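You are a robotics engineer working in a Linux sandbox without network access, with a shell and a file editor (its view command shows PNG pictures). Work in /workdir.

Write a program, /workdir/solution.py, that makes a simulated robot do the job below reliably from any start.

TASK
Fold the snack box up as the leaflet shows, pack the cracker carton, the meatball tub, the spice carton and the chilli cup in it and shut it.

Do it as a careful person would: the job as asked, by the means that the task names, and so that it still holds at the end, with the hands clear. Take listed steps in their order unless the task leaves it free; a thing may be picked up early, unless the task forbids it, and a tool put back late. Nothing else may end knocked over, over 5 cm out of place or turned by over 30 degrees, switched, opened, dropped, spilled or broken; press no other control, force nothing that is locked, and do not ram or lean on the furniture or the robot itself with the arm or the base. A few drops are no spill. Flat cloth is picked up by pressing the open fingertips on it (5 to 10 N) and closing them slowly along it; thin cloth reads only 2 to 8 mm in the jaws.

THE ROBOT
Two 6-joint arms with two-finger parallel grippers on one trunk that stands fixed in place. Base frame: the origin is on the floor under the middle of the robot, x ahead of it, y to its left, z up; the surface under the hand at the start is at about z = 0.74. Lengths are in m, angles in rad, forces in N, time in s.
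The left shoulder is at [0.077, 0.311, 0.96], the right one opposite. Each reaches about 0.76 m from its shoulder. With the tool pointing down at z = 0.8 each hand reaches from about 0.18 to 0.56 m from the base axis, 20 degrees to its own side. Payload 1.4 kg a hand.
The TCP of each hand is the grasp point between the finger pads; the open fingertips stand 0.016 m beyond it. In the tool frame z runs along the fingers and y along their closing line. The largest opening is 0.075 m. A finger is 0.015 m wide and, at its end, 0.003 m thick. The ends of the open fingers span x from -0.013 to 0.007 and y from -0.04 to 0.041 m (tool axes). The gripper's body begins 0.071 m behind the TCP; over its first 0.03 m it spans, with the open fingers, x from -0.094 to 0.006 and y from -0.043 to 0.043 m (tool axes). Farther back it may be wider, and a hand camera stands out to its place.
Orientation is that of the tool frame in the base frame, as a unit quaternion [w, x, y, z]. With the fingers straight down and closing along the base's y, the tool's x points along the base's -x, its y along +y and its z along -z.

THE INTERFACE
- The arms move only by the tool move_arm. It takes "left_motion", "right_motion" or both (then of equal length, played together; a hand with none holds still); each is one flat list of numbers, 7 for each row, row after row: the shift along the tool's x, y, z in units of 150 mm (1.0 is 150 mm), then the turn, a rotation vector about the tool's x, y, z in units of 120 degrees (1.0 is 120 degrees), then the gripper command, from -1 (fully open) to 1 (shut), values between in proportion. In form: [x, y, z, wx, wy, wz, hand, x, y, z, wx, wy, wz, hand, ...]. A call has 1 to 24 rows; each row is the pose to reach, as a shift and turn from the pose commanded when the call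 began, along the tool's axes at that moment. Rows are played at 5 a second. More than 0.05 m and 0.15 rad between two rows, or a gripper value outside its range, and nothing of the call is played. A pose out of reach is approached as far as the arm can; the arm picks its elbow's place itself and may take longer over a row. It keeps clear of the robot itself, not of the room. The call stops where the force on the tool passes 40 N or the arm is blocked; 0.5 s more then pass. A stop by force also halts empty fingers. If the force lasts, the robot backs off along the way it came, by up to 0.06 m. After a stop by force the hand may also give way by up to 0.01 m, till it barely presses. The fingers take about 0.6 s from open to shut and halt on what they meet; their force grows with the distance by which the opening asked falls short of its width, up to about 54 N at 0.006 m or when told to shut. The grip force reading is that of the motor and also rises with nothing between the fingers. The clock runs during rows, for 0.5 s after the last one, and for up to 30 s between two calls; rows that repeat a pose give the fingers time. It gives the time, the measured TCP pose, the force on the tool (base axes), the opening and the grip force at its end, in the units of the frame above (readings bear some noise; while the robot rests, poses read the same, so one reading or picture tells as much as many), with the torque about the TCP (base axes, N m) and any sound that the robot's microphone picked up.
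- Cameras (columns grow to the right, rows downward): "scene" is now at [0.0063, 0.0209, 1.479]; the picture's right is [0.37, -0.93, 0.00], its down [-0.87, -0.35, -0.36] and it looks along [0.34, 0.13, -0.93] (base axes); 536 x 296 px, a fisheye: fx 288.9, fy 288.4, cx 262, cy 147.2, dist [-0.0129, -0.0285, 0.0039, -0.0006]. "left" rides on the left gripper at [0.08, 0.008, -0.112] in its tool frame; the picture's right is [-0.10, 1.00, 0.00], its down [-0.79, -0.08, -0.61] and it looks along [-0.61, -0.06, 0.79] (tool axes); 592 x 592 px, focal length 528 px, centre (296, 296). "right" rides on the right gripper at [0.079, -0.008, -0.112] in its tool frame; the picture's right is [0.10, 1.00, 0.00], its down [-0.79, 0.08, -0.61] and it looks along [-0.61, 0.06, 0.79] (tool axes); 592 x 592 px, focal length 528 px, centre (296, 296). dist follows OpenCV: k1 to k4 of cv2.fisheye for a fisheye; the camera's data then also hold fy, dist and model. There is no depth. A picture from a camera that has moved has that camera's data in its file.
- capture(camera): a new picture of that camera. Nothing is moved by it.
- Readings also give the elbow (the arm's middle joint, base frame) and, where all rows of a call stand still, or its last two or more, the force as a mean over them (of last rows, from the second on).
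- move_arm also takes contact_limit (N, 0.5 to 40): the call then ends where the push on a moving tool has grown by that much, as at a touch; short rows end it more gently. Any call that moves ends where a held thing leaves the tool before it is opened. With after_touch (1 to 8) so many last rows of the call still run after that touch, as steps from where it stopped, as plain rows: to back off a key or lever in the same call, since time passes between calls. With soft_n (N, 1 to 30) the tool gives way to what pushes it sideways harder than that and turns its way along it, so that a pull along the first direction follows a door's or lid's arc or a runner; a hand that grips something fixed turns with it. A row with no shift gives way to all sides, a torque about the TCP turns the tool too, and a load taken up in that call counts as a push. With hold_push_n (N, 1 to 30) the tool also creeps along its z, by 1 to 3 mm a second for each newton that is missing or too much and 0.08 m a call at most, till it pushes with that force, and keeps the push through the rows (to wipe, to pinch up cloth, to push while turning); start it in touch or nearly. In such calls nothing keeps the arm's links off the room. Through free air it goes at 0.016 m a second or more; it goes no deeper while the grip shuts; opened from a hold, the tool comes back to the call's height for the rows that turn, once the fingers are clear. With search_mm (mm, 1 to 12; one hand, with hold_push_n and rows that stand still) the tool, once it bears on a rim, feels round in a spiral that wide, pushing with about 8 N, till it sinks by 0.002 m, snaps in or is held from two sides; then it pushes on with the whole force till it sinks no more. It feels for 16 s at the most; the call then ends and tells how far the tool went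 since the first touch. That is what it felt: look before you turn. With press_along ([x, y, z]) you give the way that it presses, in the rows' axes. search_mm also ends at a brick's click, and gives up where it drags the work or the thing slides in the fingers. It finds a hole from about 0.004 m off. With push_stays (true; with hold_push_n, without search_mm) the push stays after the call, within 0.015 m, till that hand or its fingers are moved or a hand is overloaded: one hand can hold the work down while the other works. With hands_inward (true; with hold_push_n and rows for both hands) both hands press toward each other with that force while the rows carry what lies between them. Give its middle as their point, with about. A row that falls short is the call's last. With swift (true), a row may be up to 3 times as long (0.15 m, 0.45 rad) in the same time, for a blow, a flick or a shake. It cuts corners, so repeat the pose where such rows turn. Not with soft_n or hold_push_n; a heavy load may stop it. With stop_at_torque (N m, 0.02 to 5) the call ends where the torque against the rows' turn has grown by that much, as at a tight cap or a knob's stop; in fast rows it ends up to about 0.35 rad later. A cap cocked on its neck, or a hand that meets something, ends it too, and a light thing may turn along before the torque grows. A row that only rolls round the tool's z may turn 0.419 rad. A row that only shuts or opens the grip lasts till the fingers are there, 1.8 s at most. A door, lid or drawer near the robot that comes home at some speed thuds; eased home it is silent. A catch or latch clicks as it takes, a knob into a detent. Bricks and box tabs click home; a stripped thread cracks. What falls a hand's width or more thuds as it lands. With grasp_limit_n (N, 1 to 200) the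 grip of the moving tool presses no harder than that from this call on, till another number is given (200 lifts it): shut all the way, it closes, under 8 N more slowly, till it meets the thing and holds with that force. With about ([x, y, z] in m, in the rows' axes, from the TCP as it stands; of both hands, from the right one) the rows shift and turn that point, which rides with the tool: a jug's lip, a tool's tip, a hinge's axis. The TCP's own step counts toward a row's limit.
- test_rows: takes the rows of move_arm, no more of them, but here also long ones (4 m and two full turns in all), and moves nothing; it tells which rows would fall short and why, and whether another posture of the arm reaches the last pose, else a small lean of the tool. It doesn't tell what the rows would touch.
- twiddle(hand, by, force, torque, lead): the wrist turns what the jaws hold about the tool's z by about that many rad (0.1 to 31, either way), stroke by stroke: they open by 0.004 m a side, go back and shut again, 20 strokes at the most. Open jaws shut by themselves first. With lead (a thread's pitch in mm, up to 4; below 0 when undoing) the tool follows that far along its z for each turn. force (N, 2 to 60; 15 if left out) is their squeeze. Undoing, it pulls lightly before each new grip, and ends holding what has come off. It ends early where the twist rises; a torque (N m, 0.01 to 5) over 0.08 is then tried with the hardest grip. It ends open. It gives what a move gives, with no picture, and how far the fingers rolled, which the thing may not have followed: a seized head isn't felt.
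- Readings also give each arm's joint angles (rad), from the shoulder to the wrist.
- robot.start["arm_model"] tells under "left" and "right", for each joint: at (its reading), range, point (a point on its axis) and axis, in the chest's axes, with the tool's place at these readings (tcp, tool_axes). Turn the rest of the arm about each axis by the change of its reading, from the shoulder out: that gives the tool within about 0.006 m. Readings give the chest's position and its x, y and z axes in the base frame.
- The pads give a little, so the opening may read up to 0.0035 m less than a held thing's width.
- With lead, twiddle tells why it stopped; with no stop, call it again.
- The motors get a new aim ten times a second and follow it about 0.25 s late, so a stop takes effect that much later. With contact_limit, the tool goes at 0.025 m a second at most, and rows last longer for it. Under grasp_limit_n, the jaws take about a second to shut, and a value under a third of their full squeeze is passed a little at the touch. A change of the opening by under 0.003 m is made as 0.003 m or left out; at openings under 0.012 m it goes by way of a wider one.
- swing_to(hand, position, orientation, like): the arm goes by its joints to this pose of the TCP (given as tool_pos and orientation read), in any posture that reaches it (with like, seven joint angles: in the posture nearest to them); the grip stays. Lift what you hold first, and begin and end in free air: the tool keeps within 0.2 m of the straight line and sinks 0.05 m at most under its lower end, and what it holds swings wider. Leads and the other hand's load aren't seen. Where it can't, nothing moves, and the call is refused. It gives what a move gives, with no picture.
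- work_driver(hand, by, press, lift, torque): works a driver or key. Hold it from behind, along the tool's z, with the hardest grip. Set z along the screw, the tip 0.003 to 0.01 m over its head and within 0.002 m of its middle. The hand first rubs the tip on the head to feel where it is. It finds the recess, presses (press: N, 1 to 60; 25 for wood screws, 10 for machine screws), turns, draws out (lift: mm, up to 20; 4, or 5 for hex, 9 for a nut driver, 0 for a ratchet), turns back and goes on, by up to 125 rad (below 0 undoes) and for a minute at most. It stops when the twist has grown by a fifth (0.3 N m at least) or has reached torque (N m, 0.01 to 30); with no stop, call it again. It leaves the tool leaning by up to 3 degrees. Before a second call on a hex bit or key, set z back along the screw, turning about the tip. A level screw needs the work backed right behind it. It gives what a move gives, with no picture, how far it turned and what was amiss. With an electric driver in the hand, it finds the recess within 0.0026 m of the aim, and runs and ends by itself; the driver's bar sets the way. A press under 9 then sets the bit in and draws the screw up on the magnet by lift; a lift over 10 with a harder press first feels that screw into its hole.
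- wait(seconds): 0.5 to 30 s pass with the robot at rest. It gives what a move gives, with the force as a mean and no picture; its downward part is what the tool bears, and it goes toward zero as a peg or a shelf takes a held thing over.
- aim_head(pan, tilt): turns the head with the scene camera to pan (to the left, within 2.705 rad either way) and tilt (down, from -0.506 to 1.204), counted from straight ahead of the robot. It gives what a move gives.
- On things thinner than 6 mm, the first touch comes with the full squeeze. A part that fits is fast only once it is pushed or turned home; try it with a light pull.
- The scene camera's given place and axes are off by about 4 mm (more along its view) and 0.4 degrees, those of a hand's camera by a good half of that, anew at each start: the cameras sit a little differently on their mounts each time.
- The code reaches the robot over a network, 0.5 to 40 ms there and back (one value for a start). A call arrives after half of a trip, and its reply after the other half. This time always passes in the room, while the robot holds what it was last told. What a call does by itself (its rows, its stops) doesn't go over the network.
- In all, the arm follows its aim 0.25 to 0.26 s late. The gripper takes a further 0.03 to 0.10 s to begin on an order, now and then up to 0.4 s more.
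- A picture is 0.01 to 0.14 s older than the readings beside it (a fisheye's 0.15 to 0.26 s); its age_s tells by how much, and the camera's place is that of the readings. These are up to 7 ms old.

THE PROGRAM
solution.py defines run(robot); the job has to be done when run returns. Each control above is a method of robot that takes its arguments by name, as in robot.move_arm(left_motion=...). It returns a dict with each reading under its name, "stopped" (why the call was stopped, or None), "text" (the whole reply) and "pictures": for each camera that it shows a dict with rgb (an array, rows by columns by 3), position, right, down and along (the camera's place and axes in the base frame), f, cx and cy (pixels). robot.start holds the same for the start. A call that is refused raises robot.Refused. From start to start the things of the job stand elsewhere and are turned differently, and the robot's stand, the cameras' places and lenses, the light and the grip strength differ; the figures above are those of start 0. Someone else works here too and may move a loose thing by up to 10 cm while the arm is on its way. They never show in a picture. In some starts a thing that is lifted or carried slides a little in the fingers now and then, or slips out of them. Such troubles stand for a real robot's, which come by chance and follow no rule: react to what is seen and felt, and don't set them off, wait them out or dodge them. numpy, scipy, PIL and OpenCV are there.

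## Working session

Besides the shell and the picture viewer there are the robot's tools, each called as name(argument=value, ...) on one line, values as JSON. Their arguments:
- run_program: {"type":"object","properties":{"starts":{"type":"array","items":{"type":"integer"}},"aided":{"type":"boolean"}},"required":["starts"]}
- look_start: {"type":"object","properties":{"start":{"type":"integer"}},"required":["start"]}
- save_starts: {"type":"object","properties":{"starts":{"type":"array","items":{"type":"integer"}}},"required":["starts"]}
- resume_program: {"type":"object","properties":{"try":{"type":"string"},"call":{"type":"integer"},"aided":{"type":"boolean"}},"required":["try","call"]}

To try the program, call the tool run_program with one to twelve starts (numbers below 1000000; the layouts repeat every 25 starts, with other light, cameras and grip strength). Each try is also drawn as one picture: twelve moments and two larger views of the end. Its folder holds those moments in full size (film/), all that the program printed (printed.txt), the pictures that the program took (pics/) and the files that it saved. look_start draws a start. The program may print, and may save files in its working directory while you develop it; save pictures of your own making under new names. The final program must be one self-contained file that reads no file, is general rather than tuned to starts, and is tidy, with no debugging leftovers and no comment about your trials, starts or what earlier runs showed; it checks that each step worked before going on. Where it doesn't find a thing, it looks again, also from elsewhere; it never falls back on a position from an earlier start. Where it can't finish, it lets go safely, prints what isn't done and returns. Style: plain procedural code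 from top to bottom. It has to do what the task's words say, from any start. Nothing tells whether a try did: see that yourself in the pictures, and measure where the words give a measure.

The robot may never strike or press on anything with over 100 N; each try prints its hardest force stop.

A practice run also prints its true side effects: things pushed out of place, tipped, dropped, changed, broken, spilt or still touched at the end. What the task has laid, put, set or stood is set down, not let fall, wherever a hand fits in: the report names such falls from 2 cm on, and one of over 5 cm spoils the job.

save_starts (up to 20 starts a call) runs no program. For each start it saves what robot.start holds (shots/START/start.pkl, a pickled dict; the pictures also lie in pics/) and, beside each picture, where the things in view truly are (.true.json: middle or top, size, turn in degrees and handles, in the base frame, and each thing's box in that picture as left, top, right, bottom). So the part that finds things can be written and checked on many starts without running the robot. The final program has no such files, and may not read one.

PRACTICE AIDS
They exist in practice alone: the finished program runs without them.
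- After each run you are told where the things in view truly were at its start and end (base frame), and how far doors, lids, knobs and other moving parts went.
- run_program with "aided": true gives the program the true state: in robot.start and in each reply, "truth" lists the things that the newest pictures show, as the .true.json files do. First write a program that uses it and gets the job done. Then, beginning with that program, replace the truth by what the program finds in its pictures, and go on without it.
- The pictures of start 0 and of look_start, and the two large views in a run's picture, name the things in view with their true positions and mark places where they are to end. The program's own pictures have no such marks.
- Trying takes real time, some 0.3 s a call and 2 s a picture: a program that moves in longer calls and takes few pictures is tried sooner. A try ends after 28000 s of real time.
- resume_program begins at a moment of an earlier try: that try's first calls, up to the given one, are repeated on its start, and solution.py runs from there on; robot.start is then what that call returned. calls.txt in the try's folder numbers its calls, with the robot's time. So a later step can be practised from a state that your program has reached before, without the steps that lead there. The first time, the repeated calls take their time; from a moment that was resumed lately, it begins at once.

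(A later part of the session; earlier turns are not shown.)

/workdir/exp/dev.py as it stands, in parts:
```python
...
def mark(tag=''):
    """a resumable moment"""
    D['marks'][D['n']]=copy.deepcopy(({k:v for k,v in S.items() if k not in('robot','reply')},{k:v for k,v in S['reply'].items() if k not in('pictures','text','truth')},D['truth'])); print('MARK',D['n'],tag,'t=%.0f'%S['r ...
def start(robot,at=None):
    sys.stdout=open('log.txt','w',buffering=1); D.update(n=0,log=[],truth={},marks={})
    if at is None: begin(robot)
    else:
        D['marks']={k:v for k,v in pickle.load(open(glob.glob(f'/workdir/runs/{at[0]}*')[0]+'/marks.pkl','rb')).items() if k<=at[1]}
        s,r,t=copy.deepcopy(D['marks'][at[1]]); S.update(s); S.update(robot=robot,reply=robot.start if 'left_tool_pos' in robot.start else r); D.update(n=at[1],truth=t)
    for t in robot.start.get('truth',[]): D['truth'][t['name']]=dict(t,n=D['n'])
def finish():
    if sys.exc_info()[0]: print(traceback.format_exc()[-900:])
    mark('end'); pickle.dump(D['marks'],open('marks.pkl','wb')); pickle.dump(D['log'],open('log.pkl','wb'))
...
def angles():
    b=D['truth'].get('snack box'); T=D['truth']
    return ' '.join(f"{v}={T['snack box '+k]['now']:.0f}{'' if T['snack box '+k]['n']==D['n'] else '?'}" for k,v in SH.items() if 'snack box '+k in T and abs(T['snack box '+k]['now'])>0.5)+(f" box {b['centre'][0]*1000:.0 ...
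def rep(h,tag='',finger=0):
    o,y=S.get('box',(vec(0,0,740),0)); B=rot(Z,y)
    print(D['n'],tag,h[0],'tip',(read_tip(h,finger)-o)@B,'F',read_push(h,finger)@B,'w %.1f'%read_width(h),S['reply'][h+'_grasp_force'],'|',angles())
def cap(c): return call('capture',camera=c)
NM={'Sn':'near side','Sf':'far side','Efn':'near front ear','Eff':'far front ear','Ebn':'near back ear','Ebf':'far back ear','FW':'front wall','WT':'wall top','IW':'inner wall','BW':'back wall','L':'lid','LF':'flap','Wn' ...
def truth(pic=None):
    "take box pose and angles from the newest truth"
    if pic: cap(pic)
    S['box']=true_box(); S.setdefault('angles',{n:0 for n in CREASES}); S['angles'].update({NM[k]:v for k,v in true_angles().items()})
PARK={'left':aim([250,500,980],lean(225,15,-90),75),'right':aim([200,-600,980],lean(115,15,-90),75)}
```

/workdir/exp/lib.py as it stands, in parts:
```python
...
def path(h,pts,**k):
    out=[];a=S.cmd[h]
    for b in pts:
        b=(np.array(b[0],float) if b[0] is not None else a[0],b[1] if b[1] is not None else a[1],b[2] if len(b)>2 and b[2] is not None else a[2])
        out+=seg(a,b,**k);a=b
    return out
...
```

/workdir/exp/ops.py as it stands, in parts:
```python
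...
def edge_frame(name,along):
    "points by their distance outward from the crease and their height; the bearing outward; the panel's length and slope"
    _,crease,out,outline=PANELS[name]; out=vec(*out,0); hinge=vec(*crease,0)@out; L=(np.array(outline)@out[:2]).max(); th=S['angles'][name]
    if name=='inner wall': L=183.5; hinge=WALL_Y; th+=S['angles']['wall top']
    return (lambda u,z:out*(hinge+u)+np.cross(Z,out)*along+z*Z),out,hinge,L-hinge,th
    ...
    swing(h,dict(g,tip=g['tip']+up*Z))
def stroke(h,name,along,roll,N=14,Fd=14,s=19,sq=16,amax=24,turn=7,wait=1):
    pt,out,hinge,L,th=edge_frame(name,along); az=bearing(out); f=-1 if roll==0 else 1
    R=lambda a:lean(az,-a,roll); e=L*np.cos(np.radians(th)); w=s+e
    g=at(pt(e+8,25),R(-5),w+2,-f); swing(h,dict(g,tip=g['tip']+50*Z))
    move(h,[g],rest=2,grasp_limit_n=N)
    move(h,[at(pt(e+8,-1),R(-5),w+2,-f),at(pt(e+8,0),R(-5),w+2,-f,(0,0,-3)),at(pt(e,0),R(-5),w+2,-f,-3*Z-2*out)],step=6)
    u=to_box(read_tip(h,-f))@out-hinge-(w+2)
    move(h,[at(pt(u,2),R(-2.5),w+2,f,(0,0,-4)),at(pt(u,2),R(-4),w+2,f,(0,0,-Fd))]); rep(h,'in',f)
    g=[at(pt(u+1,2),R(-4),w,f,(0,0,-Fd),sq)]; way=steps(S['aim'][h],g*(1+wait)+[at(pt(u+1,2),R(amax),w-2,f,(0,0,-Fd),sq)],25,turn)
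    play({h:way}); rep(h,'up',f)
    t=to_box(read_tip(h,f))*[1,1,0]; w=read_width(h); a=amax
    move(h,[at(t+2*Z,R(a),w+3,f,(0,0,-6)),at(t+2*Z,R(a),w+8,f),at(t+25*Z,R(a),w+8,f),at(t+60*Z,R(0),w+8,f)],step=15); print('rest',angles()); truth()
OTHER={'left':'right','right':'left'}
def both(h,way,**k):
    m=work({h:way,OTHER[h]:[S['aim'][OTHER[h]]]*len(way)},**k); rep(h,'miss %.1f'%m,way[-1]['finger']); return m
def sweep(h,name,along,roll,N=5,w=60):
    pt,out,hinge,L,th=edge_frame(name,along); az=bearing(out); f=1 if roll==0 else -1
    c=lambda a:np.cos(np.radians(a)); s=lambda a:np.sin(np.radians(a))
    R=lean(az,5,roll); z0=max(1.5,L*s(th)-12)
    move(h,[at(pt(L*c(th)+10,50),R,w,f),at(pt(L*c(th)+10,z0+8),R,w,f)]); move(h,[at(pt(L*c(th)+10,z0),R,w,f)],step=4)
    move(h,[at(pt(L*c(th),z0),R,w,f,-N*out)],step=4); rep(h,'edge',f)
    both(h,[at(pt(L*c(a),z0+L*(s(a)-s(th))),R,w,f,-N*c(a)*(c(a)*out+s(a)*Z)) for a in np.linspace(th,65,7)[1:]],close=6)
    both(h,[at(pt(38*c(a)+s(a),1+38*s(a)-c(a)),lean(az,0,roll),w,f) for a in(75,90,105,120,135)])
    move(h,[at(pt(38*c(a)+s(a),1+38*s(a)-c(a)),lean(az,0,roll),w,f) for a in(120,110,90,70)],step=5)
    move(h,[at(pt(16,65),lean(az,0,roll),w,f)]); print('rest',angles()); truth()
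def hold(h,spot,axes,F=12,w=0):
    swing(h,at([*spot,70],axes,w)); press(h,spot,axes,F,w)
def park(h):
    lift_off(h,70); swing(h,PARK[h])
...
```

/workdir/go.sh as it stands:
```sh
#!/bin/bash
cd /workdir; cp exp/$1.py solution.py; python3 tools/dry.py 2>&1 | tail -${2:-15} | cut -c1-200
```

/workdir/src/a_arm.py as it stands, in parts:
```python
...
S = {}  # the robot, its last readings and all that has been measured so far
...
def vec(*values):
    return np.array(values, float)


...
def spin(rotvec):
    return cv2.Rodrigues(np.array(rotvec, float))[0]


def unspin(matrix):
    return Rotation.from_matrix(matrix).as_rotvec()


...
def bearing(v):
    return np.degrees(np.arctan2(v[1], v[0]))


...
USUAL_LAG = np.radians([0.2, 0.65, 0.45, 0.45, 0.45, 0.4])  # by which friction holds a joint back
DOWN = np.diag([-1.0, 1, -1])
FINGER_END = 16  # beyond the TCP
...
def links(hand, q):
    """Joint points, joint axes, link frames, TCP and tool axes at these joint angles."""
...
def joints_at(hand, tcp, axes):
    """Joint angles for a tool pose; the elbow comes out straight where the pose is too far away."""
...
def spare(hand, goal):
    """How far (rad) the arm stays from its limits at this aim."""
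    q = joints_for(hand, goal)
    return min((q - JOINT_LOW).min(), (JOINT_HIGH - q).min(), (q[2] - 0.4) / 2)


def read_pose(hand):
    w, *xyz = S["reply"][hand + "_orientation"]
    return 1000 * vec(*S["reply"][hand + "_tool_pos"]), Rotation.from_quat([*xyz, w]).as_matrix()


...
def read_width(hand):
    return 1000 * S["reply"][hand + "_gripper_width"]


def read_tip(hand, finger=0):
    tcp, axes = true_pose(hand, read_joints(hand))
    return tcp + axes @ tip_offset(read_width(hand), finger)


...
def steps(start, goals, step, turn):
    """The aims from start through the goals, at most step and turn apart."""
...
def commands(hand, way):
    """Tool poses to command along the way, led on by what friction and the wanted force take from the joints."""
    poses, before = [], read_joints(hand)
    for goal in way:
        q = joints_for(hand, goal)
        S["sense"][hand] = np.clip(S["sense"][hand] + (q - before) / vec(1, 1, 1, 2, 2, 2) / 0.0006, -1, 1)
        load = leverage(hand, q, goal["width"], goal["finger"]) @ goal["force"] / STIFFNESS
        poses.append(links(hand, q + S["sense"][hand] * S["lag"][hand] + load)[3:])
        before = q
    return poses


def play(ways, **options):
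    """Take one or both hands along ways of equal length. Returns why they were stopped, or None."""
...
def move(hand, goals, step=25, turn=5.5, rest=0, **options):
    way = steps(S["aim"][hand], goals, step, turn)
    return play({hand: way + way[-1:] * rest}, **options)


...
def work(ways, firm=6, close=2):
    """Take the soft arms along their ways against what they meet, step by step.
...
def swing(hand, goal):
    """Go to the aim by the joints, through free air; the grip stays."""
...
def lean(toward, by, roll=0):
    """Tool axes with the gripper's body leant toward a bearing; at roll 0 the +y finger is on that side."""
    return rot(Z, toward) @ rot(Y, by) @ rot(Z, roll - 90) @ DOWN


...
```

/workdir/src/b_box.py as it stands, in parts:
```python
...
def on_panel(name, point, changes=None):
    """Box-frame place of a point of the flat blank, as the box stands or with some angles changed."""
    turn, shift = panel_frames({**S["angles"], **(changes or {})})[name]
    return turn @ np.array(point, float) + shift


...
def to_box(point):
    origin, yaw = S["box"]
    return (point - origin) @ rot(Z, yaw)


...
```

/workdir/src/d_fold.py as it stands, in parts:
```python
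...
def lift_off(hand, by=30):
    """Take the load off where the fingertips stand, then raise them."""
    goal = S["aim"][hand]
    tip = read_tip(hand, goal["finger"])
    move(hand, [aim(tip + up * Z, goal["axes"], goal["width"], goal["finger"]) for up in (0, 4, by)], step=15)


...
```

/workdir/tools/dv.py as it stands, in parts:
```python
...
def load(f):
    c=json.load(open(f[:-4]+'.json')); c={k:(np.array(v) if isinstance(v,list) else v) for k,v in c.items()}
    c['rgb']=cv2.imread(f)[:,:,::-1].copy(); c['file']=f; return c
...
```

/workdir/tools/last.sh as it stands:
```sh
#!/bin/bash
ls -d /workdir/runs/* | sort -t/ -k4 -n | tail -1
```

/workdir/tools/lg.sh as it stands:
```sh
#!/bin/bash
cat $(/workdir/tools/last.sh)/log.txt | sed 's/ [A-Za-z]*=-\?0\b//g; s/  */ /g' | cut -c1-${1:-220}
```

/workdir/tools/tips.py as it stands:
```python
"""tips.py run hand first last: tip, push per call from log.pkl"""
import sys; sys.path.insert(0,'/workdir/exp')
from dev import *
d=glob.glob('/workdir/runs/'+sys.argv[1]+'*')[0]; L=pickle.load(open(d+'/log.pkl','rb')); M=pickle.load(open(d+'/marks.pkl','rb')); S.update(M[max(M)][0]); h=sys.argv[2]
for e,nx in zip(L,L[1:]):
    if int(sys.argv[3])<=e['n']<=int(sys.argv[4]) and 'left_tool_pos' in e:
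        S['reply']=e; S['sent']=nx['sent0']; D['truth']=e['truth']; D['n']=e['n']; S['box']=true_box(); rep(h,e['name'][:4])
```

```bash
cd /workdir; cat >> exp/ops.py <<'E'
def raise_edge(h,name,along,roll,N=9,w=62,tilt=3,full=True,verbose=True):
    pt,out,hinge,L,th=edge_frame(name,along); az=bearing(out); f=1 if roll==0 else -1
    c=lambda a:np.cos(np.radians(a)); s=lambda a:np.sin(np.radians(a))
    R=lean(az,tilt,roll); e=L*c(th); z0=0
    move(h,[at(pt(e+9,50),R,w,f),at(pt(e+9,10),R,w,f)])
    move(h,[at(pt(e+9,-1),R,w,f),at(pt(e+9,0),R,w,f,(0,0,-3)),at(pt(e,0),R,w,f,-3*Z-2*out),at(pt(e,0),R,w,f,-3*Z-N*out)],step=5); rep(h,'edge',f)
    e=to_box(read_tip(h,f))@out-hinge-e
    for a in (th+8,th+16,th+24,th+34):
        move(h,[at(pt(e+L*c(a),z0+L*(s(a)-s(th))),R,w,f,-N*(c(a)*out+s(a)*Z)+min(2.5,(a-th)/7)*(c(a)*Z-s(a)*out))]); rep(h,'%.0f'%a,f)
    both(h,[at(pt(L*c(a),z0+L*(s(a)-s(th))),R,w,f,-n*(c(a)*out+s(a)*Z)) for a,n in ((45,6),(55,4),(65,2))],close=6)
    both(h,[at(pt(38*c(a)+s(a),1+38*s(a)-c(a)),lean(az,0,roll),w,f) for a in(75,90,105,120,132,142)])
    move(h,[at(pt(38*c(a)+s(a),1+38*s(a)-c(a)),lean(az,0,roll),w,f) for a in(130,110,90,70)],step=5)
    move(h,[at(pt(16,65),lean(az,0,roll),w,f)]); print('rest',angles()); truth()
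E
cat > exp/g4.py <<'E'
import sys; sys.path.insert(0,'/workdir/exp')
from ops import *
def run(robot):
    start(robot,('028',30)); h='right'
    try:
        truth('scene')
        swing(h,at([160,30,70],lean(0,5,0),60,1))
        hold('left',(-50,70),lean(120,42,-90),20)
        raise_edge(h,'far side',30,0); lift_off('left',70); truth('scene'); mark('far')
        swing('left',PARK['left'])
        swing(h,at([-150,0,70],lean(180,3,180),60,-1))
        hold('left',(50,60),lean(105,42,-90),20)
        raise_edge(h,'near side',0,180); park('left'); truth('scene')
    finally: finish()
E
./go.sh g4 5
```

```text
call 80 ['run:9', 'lift_off:16'] row 7 left body 0 .. row 14 left body -5
```

resume_program(try="runs/028_start4", call=30, aided=true)

```text
start 4: the program crashed; ended at 78 s after 38 calls; force stops 0; side effects: none; picture: runs/035_start4/film.png
truly, at the start (base frame, m): snack box middle [0.392, -0.187, 0.741], turned -180.0 degrees; cracker carton middle [0.344, 0.103, 0.761], turned 144.0 degrees; snack box inside top [0.392, -0.189, 0.743], turned -180.0 degrees; meatball tub middle [0.513, 0.233, 0.762], turned 144.0 degrees; spice carton middle [0.437, 0.128, 0.76], turned 144.0 degrees; chilli cup middle [0.414, 0.225, 0.761], turned 144.0 degrees; snack box right front ear middle [0.275, -0.08, 0.741], turned to -0.0 degrees (shut 90.0, open 0.0); snack box right side middle [0.275, -0.187, 0.741], turned to 0.0 degrees (shut 90.0, open 0.0); goods board middle [0.426, 0.173, 0.746], turned 144.0 degrees; snack box front wall middle [0.391, -0.081, 0.741], turned to -0.0 degrees (shut 90.0, open 0.0); snack box wall top middle [0.391, -0.053, 0.741], turned to -0.0 degrees (shut 90.0, open 0.0); snack box inner wall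 middle [0.391, -0.025, 0.741], turned to -0.0 degrees (shut 90.0, open 0.0); snack box right back ear middle [0.276, -0.293, 0.741], turned to 0.0 degrees (shut 90.0, open 0.0); snack box back wall middle [0.392, -0.293, 0.741], turned to -0.0 degrees (shut 90.0, open 0.0); snack box left front ear middle [0.507, -0.079, 0.741], turned to -0.0 degrees (shut 90.0, open 0.0); snack box left side middle [0.508, -0.186, 0.741], turned to 0.0 degrees (shut 90.0, open 0.0)
truly, at the end (base frame, m): snack box middle [0.307, -0.243, 0.742], turned 179.0 degrees; cracker carton middle [0.344, 0.103, 0.761], turned 144.0 degrees; snack box inside top [0.307, -0.244, 0.743], turned 179.0 degrees; snack box front wall middle [0.308, -0.136, 0.742], turned to 0.0 degrees (shut 90.0, open 0.0); snack box wall top middle [0.309, -0.109, 0.742], turned to 0.0 degrees (shut 90.0, open 0.0); snack box left side middle [0.423, -0.244, 0.742], turned to 1.0 degrees (shut 90.0, open 0.0); snack box inner wall middle [0.309, -0.081, 0.742], turned to -0.0 degrees (shut 90.0, open 0.0); snack box left front ear middle [0.424, -0.137, 0.742], turned to 0.0 degrees (shut 90.0, open 0.0); snack box right front ear middle [0.192, -0.134, 0.742], turned to 0.0 degrees (shut 90.0, open 0.0); snack box left back ear middle [0.421, -0.35, 0.742], turned to 0.0 degrees (shut 90.0, open 0.0); snack box right side middle [0.191, -0.241, 0.742], turned to 0.0 degrees (shut 90.0, open 0.0); snack box back wall middle [0.305, -0.349, 0.742], turned to -0.0 degrees (shut 90.0, open 0.0); snack box leaflet middle [0.692, -0.283, 0.873], turned -102.0 degrees; snack box right back ear middle [0.189, -0.347, 0.742], turned to 0.0 degrees (shut 90.0, open 0.0); snack box left lid wing middle [0.41, -0.455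, 0.742], turned to 0.0 degrees (shut 90.0, open 0.0); snack box lid middle [0.304, -0.45, 0.741], turned to 0.0 degrees (shut 90.0, open 0.0)
truly, parts that move: snack box right front ear turns from 90 (shut) to 0 (open) degrees: -0 at the start, -0 to 0.1 on the way, 0 at the end; snack box right side turns from 90 (shut) to 0 (open) degrees: 0 at the start, 0 to 0 on the way, 0 at the end; snack box front wall turns from 90 (shut) to 0 (open) degrees: -0 at the start, -0 to -0 on the way, 0 at the end; snack box wall top turns from 90 (shut) to 0 (open) degrees: -0 at the start, -0 to 0.1 on the way, 0 at the end; snack box inner wall turns from 90 (shut) to 0 (open) degrees: -0 at the start, -0 to -0 on the way, -0 at the end; snack box right back ear turns from 90 (shut) to 0 (open) degrees: 0 at the start, 0 to 0 on the way, 0 at the end; snack box back wall turns from 90 (shut) to 0 (open) degrees: -0 at the start, -0 to -0 on the way, -0 at the end; snack box left front ear turns from 90 (shut) to 0 (open) degrees: -0 at the start, -0 to -0 on the way, 0 at the end
Traceback (most recent call last):
  File "solution.py", line 10, in run
    swing('left',PARK['left'])
    ~~~~~^^^^^^^^^^^^^^^^^^^^^
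  File "/workdir/src/a_arm.py", line 285, in swing
    call("swing_to", hand=hand, position=(tcp / 1000).tolist(), orientation=[float(w), float(x), float(y), float(z)])
    ~~~~^^^^^^^^^^^^^^^^^^^^^^^^^^^^^^^^^^^^^^^^^^^^^^^^^^^^^^^^^^^^^^^^^^^^^^^^^^^^^^^^^^^^^^^^^^^^^^^^^^^^^^^^^^^^^
  File "/workdir/exp/dev.py", line 9, in call
    r=_call(name,**a)
  File "/workdir/src/a_arm.py", line 183, in call
    reply = getattr(S["robot"], name)(**arguments)
Refused: it found no way there; nothing moved
```

```bash
cd /workdir; tools/lg.sh
```

```text
 >> 35 stopped in row 7 (left hand): the arm was blocked (hand on something outside); the commanded pose is now the measured one
37 edge r tip [117.3 29.3 -1.2] F [-6.6 0.4 -3.8] w 62.5 3.2 | box 366 -238 1 y0 t0
38 8 r tip [80.4 27.3 0.8] F [-5.3 0.6 0. ] w 62.4 1.8 | box 329 -243 0 y1 t0
39 16 r tip [59.3 24.4 2.6] F [-3.3 1. -0. ] w 62.2 0.8 | Sf=2 box 307 -243 1 y0 t0
40 24 r tip [40.1 24.3 8. ] F [-1.8 0.6 -0.3] w 61.9 0.1 | Sf=1 box 302 -243 1 y0 t0
41 34 r tip [29.8 23.2 12.1] F [-1. 0.6 -1.6] w 61.9 0.0 | Sf=1 box 302 -243 1 y0 t0
53 miss 8.0 r tip [102.1 26.8 40.3] F [-0.5 -0.3 -0.6] w 61.9 0.0 | Sf=1 box 307 -243 1 y-1 t0
63 miss 3.6 r tip [59.1 28.2 25.8] F [ 0. -0.2 0. ] w 61.9 0.2 | Sf=1 box 307 -243 1 y-1 t0
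rest Sf=1 box 307 -243 1 y-1 t0
MARK 67 far t=78
Traceback (most recent call last):
 File "solution.py", line 10, in run
 swing('left',PARK['left'])
 ~~~~~^^^^^^^^^^^^^^^^^^^^^
 File "/workdir/src/a_arm.py", line 285, in swing
 call("swing_to", hand=hand, position=(tcp / 1000).tolist(), orientation=[float(w), float(x), float(y), float(z)])
 ~~~~^^^^^^^^^^^^^^^^^^^^^^^^^^^^^^^^^^^^^^^^^^^^^^^^^^^^^^^^^^^^^^^^^^^^^^^^^^^^^^^^^^^^^^^^^^^^^^^^^^^^^^^^^^^^^
 File "/workdir/exp/dev.py", line 9, in call
 r=_call(name,**a)
 File "/workdir/src/a_arm.py", line 183, in call
 reply = getattr(S["robot"], name)(**arguments)
Refused: it found no way there; nothing moved

MARK 67 end t=78
```

```bash
cd /workdir; cat > tmp/blk.py <<'E'
import sys,re; sys.path.insert(0,'/workdir/exp')
from dev import *
out=[]
for d in sorted(glob.glob('/workdir/runs/0*'))[26:]:
    try: L=pickle.load(open(d+'/log.pkl','rb'))
    except: continue
    txt=open(d+'/log.txt').read(); prev=None
    for e in L:
        if e['name']=='move_arm' and 'sent0' in e:
            for h in HANDS:
                m=e['args'].get(h+'_motion')
                if not m: continue
                m=np.array(m).reshape(-1,7); st=re.search(r'>> %d stopped in row (\d+) \(%s'%(e['n'],h),txt)
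                r=m[int(st[1])-1] if st else m[-1]; o,F=e['sent0'][h]; p=o+F@r[:3]*150; A=F@spin(np.radians(r[3:6]*120))
                S['reply']=e; t,a=read_pose(h); dq=joints_at(h,p,A)-joints_at(h,t,a)
                out.append((bool(st),d[-10:-7],e['n'],h[0],len(m),np.linalg.norm(p-t),np.degrees(np.linalg.norm(unspin(a.T@A))),np.degrees(dq)))
for o in out:
    if o[0]: print(*o[1:5],'%.0f %.1f'%o[5:7],o[7])
ok=[o for o in out if not o[0]]
for k in(lambda o:o[5],lambda o:o[6],lambda o:abs(o[7][3:]).max()):
  print()
  for o in sorted(ok,key=k)[-4:]: print(*o[1:5],'%.0f %.1f'%o[5:7],o[7])
E
python3 tmp/blk.py; grep -h "blocked" runs/0*/log.txt | sed 's/.*stopped in//' | sed 's/row [0-9]*//' | sort | uniq -c
```

```text
030 38 r 5 146 27.6 [ 0.3  4.8  4.6 17.3  4.4 -3. ]
032 48 r 4 135 25.9 [ 0.3  5.2  3.5 16.4  2.3 -3.9]
032 50 r 2 133 26.3 [ 0.4  4.1  3.2 18.7  1.7 -2.4]
032 60 r 4 134 25.8 [ 0.4  5.   3.7 16.4  3.  -3.5]
032 62 r 2 131 26.0 [ 0.4  4.3  3.3 17.8  3.  -2.7]
032 63 r 5 137 27.8 [ 0.3  5.5  1.9 19.7  3.3 -3.7]
032 72 r 4 140 27.2 [ 0.6  5.3  3.4 17.8  2.3 -3.8]
032 74 r 2 134 26.6 [ 0.6  4.3  3.2 18.5  2.7 -2.5]
032 76 r 2 135 26.5 [ 0.   4.9  3.4 17.7  1.7 -3.3]
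035 35 l 7 175 31.2 [-0.2  7.5  4.  19.7 -0.3  0.2]

032 73 r 5 113 22.0 [ 0.7  5.3  1.9 14.3  2.2 -2.6]
032 75 r 5 117 22.9 [ 0.2  5.6  1.9 14.9  2.3 -2.8]
032 51 r 5 121 23.8 [ 0.   5.2  2.1 15.9  2.1 -2.7]
029 70 r 4 124 22.8 [-0.3  5.6  4.2 12.4  6.4 -3.3]

032 73 r 5 113 22.0 [ 0.7  5.3  1.9 14.3  2.2 -2.6]
029 70 r 4 124 22.8 [-0.3  5.6  4.2 12.4  6.4 -3.3]
032 75 r 5 117 22.9 [ 0.2  5.6  1.9 14.9  2.3 -2.8]
032 51 r 5 121 23.8 [ 0.   5.2  2.1 15.9  2.1 -2.7]

032 73 r 5 113 22.0 [ 0.7  5.3  1.9 14.3  2.2 -2.6]
032 49 r 5 112 21.8 [-0.   5.   1.8 14.5  1.5 -2.8]
032 75 r 5 117 22.9 [ 0.2  5.6  1.9 14.9  2.3 -2.8]
032 51 r 5 121 23.8 [ 0.   5.2  2.1 15.9  2.1 -2.7]
      1   (left hand): the arm was blocked (hand on something outside); the commanded pose is now the measured one
      8   (right hand): the arm was blocked (hand on something outside); the commanded pose is now the measured one
      3   (right hand): the arm was blocked; the commanded pose is now the measured one
```

```bash
cd /workdir; python3 - <<'E'
s=open('exp/ops.py').read()
i=s.index('def raise_edge')
s=s[:i]+'''def raise_edge(h,name,along,roll,N=8,w=62,tilt=3,top=36):
    pt,out,hinge,L,th=edge_frame(name,along); az=bearing(out); f=1 if roll==0 else -1
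    c=lambda a:np.cos(np.radians(a)); s=lambda a:np.sin(np.radians(a)); o=OTHER[h]
    R=lean(az,tilt,roll); e=L*c(th); z0=0; H=S['aim'][o]
    def go(goals,back):
        way=steps(S['aim'][h],goals,5,5); play({h:way,o:[dict(H,force=H['force']+rot(Z,S['box'][1])@out*back)]*len(way)})
    move(h,[at(pt(e+9,50),R,w,f),at(pt(e+9,10),R,w,f)])
    move(h,[at(pt(e+9,-1),R,w,f),at(pt(e+9,0),R,w,f,(0,0,-3)),at(pt(e,0),R,w,f,-3*Z-2*out)],step=5); rep(h,'edge',f)
    e=to_box(read_tip(h,f))@out-hinge-e
    go([at(pt(e+L*c(th),0),R,w,f,-3*Z-N*out)],0.4*N); rep(h,'push',f)
    for a in np.linspace(th,top,5)[1:]:
        go([at(pt(e+L*c(a),z0+L*(s(a)-s(th))),R,w,f,-N*(c(a)*out+s(a)*Z)+min(2.5,(a-th)/7)*(c(a)*Z-s(a)*out))],0.4*N); rep(h,'%.0f'%a,f)
    t=to_box(read_tip(h,f)); go([at(t,R,w,f,-3*out),at(pt(L+3,8),R,w,f),at(pt(L+10,8),R,w,f),at(pt(L+10,50),R,w,f)],0); print('rest',angles()); truth()
'''
s=s.replace("for a in(75,90,105,120,135)])","for a in(75,90,105,120,132,142)])").replace("for a in(120,110,90,70)]","for a in(130,110,90,70)]")
open('exp/ops.py','w').write(s)
E
cat > exp/g4.py <<'E'
import sys; sys.path.insert(0,'/workdir/exp')
from ops import *
def run(robot):
    start(robot,('028',30)); h='right'
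    try:
        truth('scene')
        swing(h,at([160,30,70],lean(0,5,0),60,1))
        hold('left',(-60,50),lean(120,22,-90),19); rep('left')
        raise_edge(h,'far side',30,0); lift_off('left',70); truth('scene'); mark('far')
        swing('left',PARK['left'])
        swing(h,at([-150,20,70],lean(180,3,180),60,-1))
        hold('left',(50,60),lean(120,32,-90),15); rep('left')
        raise_edge(h,'near side',20,180,7); park('left'); truth('scene')
        swing(h,at([0,-30,70],lean(-100,20,90),0)); hold(h,(0,-30),lean(-100,20,90),16)
        swing('left',at([0,195,70],lean(90,8,0),60,1))
        raise_edge('left','inner wall',0,0,6,tilt=8); 
    finally: finish()
E
./go.sh g4 5
```

```text
call 43 ['run:9'] row 4 arms 3 .. row 23 arms 2
call 44 ['run:9'] row 0 arms 4
call 77 ['run:16'] row 3 left unreachable [ 0.4 -0.2  0.8] q=[0.9 1.4 0.2 1.2 1.5 0.9] .. row 12 left unreachable [ 0.4 -0.1  0.8] q=[0.9 1.4 0.2 1.2 1.5 0.8]
```

```bash
cd /workdir; sed -i "s/hold('left',(-60,50),lean(120,22,-90),19)/hold('left',(-72,50),lean(125,23,-90),19)/; s/at(\[0,195,70\],lean(90,8,0),60,1)/at([-50,195,70],lean(90,14,0),60,1)/; s/raise_edge('left','inner wall',0,0,6,tilt=8)/raise_edge('left','inner wall',50,0,5,tilt=14)/; s/hold(h,(0,-30)/hold(h,(-40,-30)/" exp/g4.py; sed -i "s/if name=='inner wall': L=183.5; hinge=WALL_Y; th+=S\['angles'\]\['wall top'\]/if name=='inner wall': L=186.5; hinge=BASE_Y; th+=S['angles']['front wall']/" exp/ops.py; ./go.sh g4 5
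```

```text
call 43 ['run:9'] row 9 arms 4 .. row 18 arms 3
```

resume_program(try="runs/028_start4", call=30, aided=true)

```text
start 4: the program ran to its end; ended at 125 s after 45 calls; force stops 0; side effects: snack box is still touched; picture: runs/036_start4/film.png
truly, at the start (base frame, m): snack box middle [0.392, -0.187, 0.741], turned -180.0 degrees; cracker carton middle [0.344, 0.103, 0.761], turned 144.0 degrees; snack box inside top [0.392, -0.189, 0.743], turned -180.0 degrees; meatball tub middle [0.513, 0.233, 0.762], turned 144.0 degrees; spice carton middle [0.437, 0.128, 0.76], turned 144.0 degrees; chilli cup middle [0.414, 0.225, 0.761], turned 144.0 degrees; snack box right front ear middle [0.275, -0.08, 0.741], turned to -0.0 degrees (shut 90.0, open 0.0); snack box right side middle [0.275, -0.187, 0.741], turned to 0.0 degrees (shut 90.0, open 0.0); goods board middle [0.426, 0.173, 0.746], turned 144.0 degrees; snack box front wall middle [0.391, -0.081, 0.741], turned to -0.0 degrees (shut 90.0, open 0.0); snack box wall top middle [0.391, -0.053, 0.741], turned to -0.0 degrees (shut 90.0, open 0.0); snack box inner wall middle [0.391, -0.025, 0.741], turned to -0.0 degrees (shut 90.0, open 0.0); snack box right back ear middle [0.276, -0.293, 0.741], turned to 0.0 degrees (shut 90.0, open 0.0); snack box back wall middle [0.392, -0.293, 0.741], turned to -0.0 degrees (shut 90.0, open 0.0); snack box left front ear middle [0.507, -0.079, 0.741], turned to -0.0 degrees (shut 90.0, open 0.0); snack box left side middle [0.508, -0.186, 0.741], turned to 0.0 degrees (shut 90.0, open 0.0)
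truly, at the end (base frame, m): snack box middle [0.377, -0.233, 0.741], turned 180.0 degrees; cracker carton middle [0.344, 0.103, 0.761], turned 144.0 degrees; snack box inside top [0.377, -0.235, 0.743], turned 180.0 degrees; spice carton middle [0.437, 0.128, 0.76], turned 144.0 degrees; chilli cup middle [0.414, 0.225, 0.761], turned 144.0 degrees; snack box right side middle [0.261, -0.233, 0.742], turned to 0.5 degrees (shut 90.0, open 0.0); snack box back wall middle [0.376, -0.34, 0.742], turned to 0.0 degrees (shut 90.0, open 0.0); snack box inner wall middle [0.378, -0.072, 0.742], turned to 0.1 degrees (shut 90.0, open 0.0); snack box right back ear middle [0.26, -0.338, 0.742], turned to 0.0 degrees (shut 90.0, open 0.0); snack box front wall middle [0.378, -0.127, 0.742], turned to 0.1 degrees (shut 90.0, open 0.0); snack box right front ear middle [0.262, -0.125, 0.742], turned to 0.2 degrees (shut 90.0, open 0.0); snack box left side middle [0.493, -0.234, 0.742], turned to 0.1 degrees (shut 90.0, open 0.0); snack box left back ear middle [0.492, -0.34, 0.742], turned to 0.0 degrees (shut 90.0, open 0.0); snack box lid middle [0.376, -0.441, 0.742], turned to -0.0 degrees (shut 90.0, open 0.0); snack box right lid wing middle [0.27, -0.443, 0.742], turned to 0.4 degrees (shut 90.0, open 0.0); snack box left front ear middle [0.494, -0.127, 0.742], turned to 0.0 degrees (shut 90.0, open 0.0)
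truly, parts that move: snack box right front ear turns from 90 (shut) to 0 (open) degrees: -0 at the start, -0 to 0.2 on the way, 0.2 at the end; snack box right side turns from 90 (shut) to 0 (open) degrees: 0 at the start, 0 to 2.4 on the way, 0.5 at the end; snack box front wall turns from 90 (shut) to 0 (open) degrees: -0 at the start, -0 to 11.3 on the way, 0.1 at the end; snack box wall top turns from 90 (shut) to 0 (open) degrees: -0 at the start, -0.2 to 7.5 on the way, -0.2 at the end; snack box inner wall turns from 90 (shut) to 0 (open) degrees: -0 at the start, -0 to 6.7 on the way, 0.1 at the end; snack box right back ear turns from 90 (shut) to 0 (open) degrees: 0 at the start, 0 to 0 on the way, 0 at the end; snack box back wall turns from 90 (shut) to 0 (open) degrees: -0 at the start, -0 to 0.7 on the way, 0 at the end; snack box left front ear turns from 90 (shut) to 0 (open) degrees: -0 at the start, -0 to -0 on the way, 0 at the end
```

```bash
cd /workdir; tools/lg.sh
```

```text
35 l tip [-77.2 52.1 0.4] F [ 0.7 0.1 -19. ] w 0.0 33.1 | box 386 -235 0 y0 t0
37 edge r tip [141.9 29.5 -0.9] F [-1.9 0.4 -3.4] w 62.2 0.7 | box 386 -235 0 y0 t0
 >> 38 stopped in row 2 (right hand): the arm was blocked (hand on something outside); the commanded pose is now the measured one
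38 push r tip [143.5 29.4 0.8] F [0. 0. 0.] w 61.9 0.1 | box 388 -235 1 y0 t0
39 9 r tip [136.9 30.1 4.7] F [-7.4 0.2 -0. ] w 62.8 3.8 | Sf=5 box 386 -235 1 y0 t0
40 18 r tip [134.7 28. 10.1] F [-8.4 -0.2 1.6] w 62.8 4.5 | Sn=1 Sf=8 box 385 -236 2 y-1 t1
41 27 r tip [134.2 27.6 13.8] F [-8.6 -0.2 1. ] w 63.0 5.2 | Sn=1 Sf=10 box 385 -236 3 y-1 t1
42 36 r tip [130. 25.5 18. ] F [-8.9 -0.1 1.4] w 63.0 4.9 | Sn=2 Sf=10 FW=1 BW=1 box 381 -237 4 y-2 t2
rest Sn=1 box 380 -236 0 y-2 t0
MARK 45 far t=64
50 l tip [45.8 62.8 0.7] F [ 0.2 -0.2 -15. ] w 0.0 33.2 | Sn=1 box 379 -236 0 y-2 t0
52 edge r tip [-149.1 -20.3 1.6] F [ 3. 0.8 -7.1] w 61.6 0.0 | Sn=1 box 379 -236 0 y-2 t0
 >> 53 stopped in row 2 (left hand): the arm was blocked (hand on something outside); the commanded pose is now the measured one
53 push r tip [-140.6 -21.8 0.8] F [0. 0. 0.] w 61.9 0.1 | Sn=1 box 381 -236 1 y-2 t0
 >> 54 stopped in row 6 (left hand): the arm was blocked (hand on something outside); the commanded pose is now the measured one
54 10 r tip [-142. -24.7 5.6] F [0. 0. 0.] w 61.9 0.0 | box 382 -237 0 y-1 t0
 >> 55 stopped in row 6 (left hand): the arm was blocked (hand on something outside); the commanded pose is now the measured one
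55 19 r tip [-67.4 -16.2 32. ] F [0. 0. 0.] w 61.9 0.0 | box 379 -234 0 y0 t0
 >> 56 stopped in row 19 (left hand): the arm was blocked (hand on something outside); the commanded pose is now the measured one
56 27 r tip [-81.8 -17.2 30.3] F [0. 0. 0.] w 61.9 0.1 | box 378 -234 0 y0 t0
 >> 57 stopped in row 15 (left hand): the arm was blocked (hand on something outside); the commanded pose is now the measured one
57 36 r tip [-82.3 -17.6 34.4] F [0. 0. 0.] w 61.9 0.0 | box 378 -234 0 y0 t0
 >> 58 stopped in row 24 (left hand): the arm was blocked (hand on something outside); the commanded pose is now the measured one
rest box 377 -234 1 y0 t0
68 edge l tip [-52.1 194.5 0.1] F [ 0.2 -3.3 -4.3] w 61.9 1.1 | box 377 -233 0 y0 t0
69 push l tip [-49.5 183.9 1.4] F [ 0.3 -3.2 -2.1] w 62.1 1.8 | box 377 -234 0 y0 t0
70 9 l tip [-49.3 182.2 17.4] F [ 0.2 -3.5 0.9] w 62.1 1.3 | FW=6 WT=3 IW=3 box 377 -234 0 y0 t0
71 18 l tip [-49.2 177.6 34.8] F [ 0.1 -3.9 1. ] w 62.1 1.6 | FW=11 WT=8 IW=7 box 377 -234 0 y0 t0
72 27 l tip [-42.3 147.8 56.8] F [-0.7 -0.5 1. ] w 61.8 0.0 | box 377 -234 0 y0 t0
73 36 l tip [-43.6 138.9 69.8] F [-0.4 0. 0.5] w 61.8 0.1 | box 377 -234 0 y0 t0
rest box 377 -233 0 y0 t0
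MARK 75 end t=125
```

```bash
cd /workdir; python3 - <<'E'
s=open('src/a_arm.py').read()
s=s.replace('''        poses.append(links(hand, q + S["sense"][hand] * S["lag"][hand] + load)[3:])
''','''        tcp, axes = links(hand, q + load)[3:]
        first, frame = links(hand, q)[3:]
        load /= max(1, np.linalg.norm(tcp - first) / MOST_SHIFT, np.linalg.norm(unspin(frame.T @ axes)) / MOST_TURN)
        poses.append(links(hand, q + S["sense"][hand] * S["lag"][hand] + load)[3:])
''')
s=s.replace('DOWN = np.diag','MOST_SHIFT, MOST_TURN = 108, 0.35  # with its command farther off than this, the arm counts as blocked\nDOWN = np.diag')
open('src/a_arm.py','w').write(s)
s=open('exp/ops.py').read()
s=s.replace("N=14,Fd=14,s=19,sq=16,amax=24,turn=7,wait=1","N=15,Fd=24,s=19,sq=16,amax=26,turn=7,wait=1")
s+='''
def carry(h,s,origin,yaw,roll,y=0):
    "move the box by a side wall"
    R=lean(0,0,roll); p=on_panel('far side' if s>0 else 'near side',[s*118,y,1]); p[2]=22
    swing(h,at(p+60*Z,R,40)); move(h,[at(p+55*Z,R,40)],rest=1); move(h,[at(p,R,40)])
    p[0]=s*91.5
    move(h,[at(p,R,2,0,squeeze=4)],rest=3,grasp_limit_n=15); rep(h,'held')
    S['box']=(origin,yaw); move(h,[at(p,R,2,0,squeeze=4)],step=15); work({h:[at(p,R,2,0,squeeze=4)]}); rep(h,'moved')
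    move(h,[at(p,R,15),at(p,R,30),at(p+60*Z,R,30)]); truth('scene'); print(angles())
'''
open('exp/ops.py','w').write(s)
E
cat > exp/g5.py <<'E'
import sys; sys.path.insert(0,'/workdir/exp')
from ops import *
def run(robot):
    start(robot,('031',66)); h='right'
    try:
        truth('scene')
        carry(h,1,vec(425,-240,740),0,0); mark('moved'); S['box']=(vec(425,-240,740),0) if S['box'][0][0]<400 else S['box']
        for k in range(3):
            stroke(h,'near side',0,180)
            if S['angles']['near side']>6: break
        mark('scooped'); S['box']=(vec(425,-240,740),0) if S['box'][0][0]<400 else S['box']
        swing(h,at([-160,0,70],lean(180,5,180),60,-1))
        hold('left',(45,55),lean(110,42,-90))
        sweep(h,'near side',0,180); park('left'); truth('scene')
    finally: finish()
E
./go.sh g5 5
```

```text
call 88 ['run:9'] row 4 right body -6 .. row 5 right body -18
call 89 ['run:9'] row 0 right body -12 .. row 1 right body -12
call 94 ['run:9'] row 4 right body -6 .. row 5 right body -18
call 95 ['run:9'] row 0 right body -12 .. row 1 right body -12
```

resume_program(try="runs/031_start4", call=66, aided=true)

```text
start 4: the program ran to its end; ended at 170 s after 72 calls; force stops 0; side effects: none; picture: runs/037_start4/film.png
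truly, at the start (base frame, m): snack box middle [0.392, -0.187, 0.741], turned -180.0 degrees; cracker carton middle [0.344, 0.103, 0.761], turned 144.0 degrees; snack box inside top [0.392, -0.189, 0.743], turned -180.0 degrees; meatball tub middle [0.513, 0.233, 0.762], turned 144.0 degrees; spice carton middle [0.437, 0.128, 0.76], turned 144.0 degrees; chilli cup middle [0.414, 0.225, 0.761], turned 144.0 degrees; snack box right front ear middle [0.275, -0.08, 0.741], turned to -0.0 degrees (shut 90.0, open 0.0); snack box right side middle [0.275, -0.187, 0.741], turned to 0.0 degrees (shut 90.0, open 0.0); goods board middle [0.426, 0.173, 0.746], turned 144.0 degrees; snack box front wall middle [0.391, -0.081, 0.741], turned to -0.0 degrees (shut 90.0, open 0.0); snack box wall top middle [0.391, -0.053, 0.741], turned to -0.0 degrees (shut 90.0, open 0.0); snack box inner wall middle [0.391, -0.025, 0.741], turned to -0.0 degrees (shut 90.0, open 0.0); snack box right back ear middle [0.276, -0.293, 0.741], turned to 0.0 degrees (shut 90.0, open 0.0); snack box back wall middle [0.392, -0.293, 0.741], turned to -0.0 degrees (shut 90.0, open 0.0); snack box left front ear middle [0.507, -0.079, 0.741], turned to -0.0 degrees (shut 90.0, open 0.0); snack box left side middle [0.508, -0.186, 0.741], turned to 0.0 degrees (shut 90.0, open 0.0)
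truly, at the end (base frame, m): snack box middle [0.413, -0.239, 0.742], turned -177.0 degrees; cracker carton middle [0.344, 0.103, 0.761], turned 144.0 degrees; snack box inside top [0.413, -0.241, 0.743], turned -177.0 degrees; meatball tub middle [0.513, 0.233, 0.762], turned 144.0 degrees; spice carton middle [0.437, 0.128, 0.76], turned 144.0 degrees; chilli cup middle [0.414, 0.225, 0.761], turned 144.0 degrees; snack box right side middle [0.297, -0.245, 0.742], turned to 0.3 degrees (shut 90.0, open 0.0); snack box right front ear middle [0.292, -0.137, 0.742], turned to 0.0 degrees (shut 90.0, open 0.0); snack box right back ear middle [0.302, -0.35, 0.742], turned to 0.0 degrees (shut 90.0, open 0.0); snack box front wall middle [0.408, -0.133, 0.742], turned to 0.0 degrees (shut 90.0, open 0.0); snack box back wall middle [0.418, -0.346, 0.741], turned to -0.0 degrees (shut 90.0, open 0.0); snack box wall top middle [0.407, -0.105, 0.742], turned to 0.1 degrees (shut 90.0, open 0.0); snack box left side middle [0.512, -0.235, 0.765], turned to 70.9 degrees (shut 90.0, open 0.0); snack box inner wall middle [0.406, -0.078, 0.742], turned to -0.0 degrees (shut 90.0, open 0.0); snack box left front ear middle [0.507, -0.128, 0.765], turned to 0.0 degrees (shut 90.0, open 0.0); snack box left back ear middle [0.517, -0.34, 0.765], turned to 0.0 degrees (shut 90.0, open 0.0)
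truly, parts that move: snack box right front ear turns from 90 (shut) to 0 (open) degrees: -0 at the start, -0 to -0 on the way, 0 at the end; snack box right side turns from 90 (shut) to 0 (open) degrees: 0 at the start, 0 to 0.3 on the way, 0.3 at the end; snack box front wall turns from 90 (shut) to 0 (open) degrees: -0 at the start, -0 to 0.1 on the way, 0 at the end; snack box wall top turns from 90 (shut) to 0 (open) degrees: -0 at the start, -0 to 0.1 on the way, 0.1 at the end; snack box inner wall turns from 90 (shut) to 0 (open) degrees: -0 at the start, -0 to -0 on the way, -0 at the end; snack box right back ear turns from 90 (shut) to 0 (open) degrees: 0 at the start, 0 to 0 on the way, 0 at the end; snack box back wall turns from 90 (shut) to 0 (open) degrees: -0 at the start, -0.1 to -0 on the way, -0 at the end; snack box left front ear turns from 90 (shut) to 0 (open) degrees: -0 at the start, -0 to -0 on the way, 0 at the end
```

```bash
cd /workdir; tools/lg.sh
```

```text
71 held r tip [90.3 -0.4 20. ] F [-0.6 -0.7 1.9] w 17.8 0.2 | Sf=72 box 373 -238 1 y-1 t0
76 moved r tip [95.2 -0.4 24.3] F [-0.6 0.5 -3.1] w 2.7 11.8 | Sf=91 box 430 -238 0 y0 t0
Sf=71 box 421 -239 1 y0 t0
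MARK 78 moved t=95
82 in r tip [-88.8 -1.6 -0.5] F [ 1.3 1.1 -27.4] w 69.1 0.1 | Sf=71 box 420 -239 1 y1 t0
83 up r tip [-87.3 -3.1 -0.1] F [ -0.5 -0.1 -21.5] w 49.8 0.0 | Sf=71 box 416 -238 0 y1 t0
rest Sf=71 box 415 -238 1 y1 t0
88 in r tip [-88.5 -2.1 -0.2] F [ 1.2 1. -27.1] w 69.6 0.2 | Sf=71 box 415 -238 1 y1 t0
89 up r tip [-88.5 -2.9 0.1] F [ -0.4 -0.2 -21.2] w 50.8 0.2 | Sf=71 box 411 -238 0 y1 t0
rest Sf=71 box 410 -238 1 y1 t0
 >> 94 right hand out of reach, approached as far as the arm can: row 6 (row 6: the arm would meet the robot's body; short by 0.005 m and 0.017 rad)
94 in r tip [-86.7 -1.4 -0.1] F [ 1.2 1. -27. ] w 69.8 0.0 | Sf=71 box 410 -238 1 y1 t0
95 up r tip [-86.2 -3.1 0.4] F [ -0.4 -0.2 -20.7] w 49.6 0.0 | Sf=71 box 407 -238 0 y2 t0
rest Sf=71 box 406 -238 1 y2 t0
MARK 96 scooped t=130
103 edge r tip [-134.3 -2.7 1.1] F [ 4.3 0.4 -0.1] w 61.2 1.4 | Sf=71 box 410 -237 0 y2 t0
124 miss 5.5 r tip [-105.6 -1.4 44.5] F [-0. -0.2 0.5] w 60.7 0.1 | Sf=71 box 413 -240 0 y3 t0
133 miss 4.5 r tip [-66.2 -1.9 24.5] F [ 0.1 -0.2 1.6] w 60.7 0.0 | Sf=71 box 413 -240 0 y3 t0
rest Sf=71 box 413 -240 0 y3 t0
MARK 138 end t=170
```

```bash
cd /workdir; sed -i "s/rep(h,e\['name'\]\[:4\])/rep(h,e['name'][:4],int(sys.argv[5]) if len(sys.argv)>5 else 0)/" tools/tips.py; python3 tools/tips.py 037 right 79 83 -1 | sed 's/  */ /g; s/ move r tip//'; python3 tools/tips.py 034 right 32 36 -1 | sed 's/  */ /g; s/ move r tip//'; python3 tools/tips.py 034 right 56 60 1 | sed 's/  */ /g; s/ move r tip//'; python3 - <<'E'
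import pickle,numpy as np
np.set_printoptions(precision=3,suppress=True,linewidth=200)
print(pickle.load(open('/workdir/tmp/err4.pkl','rb')))
E
```

```text
79 swin r tip [-128. -0.7 76.6] F [ 0.9 1.8 -5.6] w 30.0 0.1 | Sf=71 box 421 -239 1 y0 t0
80 [-149.7 -0.3 23.9] F [ 0.4 2.1 -8. ] w 70.1 0.1 | Sf=71 box 421 -239 1 y0 t0
81 [-149. -1.9 -0. ] F [ 2.8 2.5 -9.4] w 70.2 1.2 | Sf=71 box 421 -239 1 y0 t0
82 [-156.9 1.6 -2.3] F [ -5.3 2. -30.4] w 69.1 0.1 | Sf=71 box 420 -239 1 y1 t0
83 [-127.1 -1.3 21.9] F [ -5.1 1.4 -22.1] w 49.8 0.0 | Sf=71 box 416 -238 0 y1 t0
32 swin r tip [112.8 1.7 80.7] F [-0.3 -0.6 0.1] w 0.0 39.2 | box 386 -235 1 y0 t0
33 [149.4 0.3 25.4] F [ 0.4 -1.2 -2.1] w 70.1 0.0 | box 386 -235 1 y0 t0
34 [143.4 2.6 -0.7] F [-2.4 -0.7 -2. ] w 70.2 1.2 | box 386 -235 1 y0 t0
35 [145.7 0.6 -3.9] F [ 2.7 -0.4 -13.2] w 69.8 0.0 | box 386 -235 1 y0 t0
36 [126.9 3.1 21.4] F [-1.3 -0.8 -8. ] w 50.5 0.0 | box 387 -235 0 y0 t0
56 swin r tip [-138.7 0.6 75.6] F [ 0.1 -0.6 0.9] w 50.7 0.1 | box 385 -237 1 y0 t0
57 [-149.3 -0.7 23.7] F [ 0.1 -0.7 -0.5] w 69.8 0.0 | box 385 -237 1 y0 t0
58 [-147.8 -2. 0.2] F [ 2.8 -0.4 -3.1] w 69.9 1.1 | box 385 -237 1 y0 t0
59 [-151.1 1.7 -0.8] F [ -2.2 -0.6 -13.9] w 69.3 0.1 | box 385 -237 1 y0 t0
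60 [-132.4 -1.7 23. ] F [-1.2 0.7 -6.8] w 50.5 0.0 | box 383 -236 0 y0 t0
{'right': array([-0.003,  0.006, -0.004,  0.051, -0.016,  0.011,  0.   , -0.   ,  0.003,  0.007,  0.022, -0.001, 15.19 , -2.254, -1.901, -0.002, -0.009, -0.001, -1.352,  0.318,  2.693, -0.001,  0.003,  0.   ]), 'left': array([-0.011,  0.01 , -0.015,  0.042, -0.054,  0.007,  0.   ,  0.   ,  0.001,  0.012,  0.008, -0.016,  7.451,  2.823, -1.456,  0.006, -0.008,  0.005, -1.124,  0.68 , -0.574, -0.   , -0.003, -0.   ])}
```

```bash
cd /workdir; python3 - <<'E'
s=open('exp/ops.py').read()
i=s.index('def stroke'); j=s.index('OTHER=')
s=s[:i]+'''def stroke(h,name,along,roll,N=25,Fd=22,Fi=3,amax=27,turn=7):
    pt,out,hinge,L,th=edge_frame(name,along); az=bearing(out); f=-1 if roll==0 else 1
    R=lambda a:lean(az,-a,roll); e=L*np.cos(np.radians(th)); w=min(73,e+26); s=w-e-6; F=-Fd*Z-Fi*out
    g=at(pt(-s,25),R(-4),w,f); swing(h,dict(g,tip=g['tip']+50*Z))
    move(h,[g],rest=2,grasp_limit_n=N)
    move(h,[at(pt(-s,4),R(-4),w,f),at(pt(-s,2),R(-4),w,f,F/5),at(pt(-s,2),R(-4),w,f,F)],step=7); rep(h,'in',f)
    move(h,[at(pt(-10,2),R(-4),e+10,f,F)],rest=3); rep(h,'shut',f)
    move(h,[at(pt(-4,2),R(amax),e+3,f,F)],turn=turn); rep(h,'up',f)
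    t=to_box(read_tip(h,f))*[1,1,0]; w=read_width(h); a=amax
    move(h,[at(t+2*Z,R(a),w+3,f,(0,0,-6)),at(t+2*Z,R(a),w+8,f),at(t+25*Z,R(a),w+8,f),at(t+60*Z,R(0),w+8,f)],step=15); print('rest',angles()); truth()
'''+s[j:]
s=s.replace("if name=='inner wall': L=186.5; hinge=BASE_Y; th+=S['angles']['front wall']","if name=='inner wall': L=183.5; hinge=WALL_Y; th+=S['angles']['wall top']")
open('exp/ops.py','w').write(s)
E
cat > exp/g3.py <<'E'
import sys; sys.path.insert(0,'/workdir/exp')
from ops import *
def run(robot):
    start(robot,('028',30)); h='right'
    try:
        truth('scene')
        for name,along,roll,k in(('far side',0,0,{}),('inner wall',0,0,{}),('flap',0,0,{}),('far wing',-220,0,dict(Fd=16)),('near side',0,180,dict(Fd=18,Fi=4)),('near wing',220,180,dict(Fd=16))):
            pt,out,*_=edge_frame(name,along)
            roll=max((0,180),key=lambda r:min(spare(h,at(pt(-17,2),lean(bearing(out),-a,r),64,-1 if r==0 else 1)) for a in(0,25)))
            print(name,roll,k); stroke(h,name,along,roll,**k)
    finally: finish()
E
./go.sh g3 5
```

```text
(no output)
```

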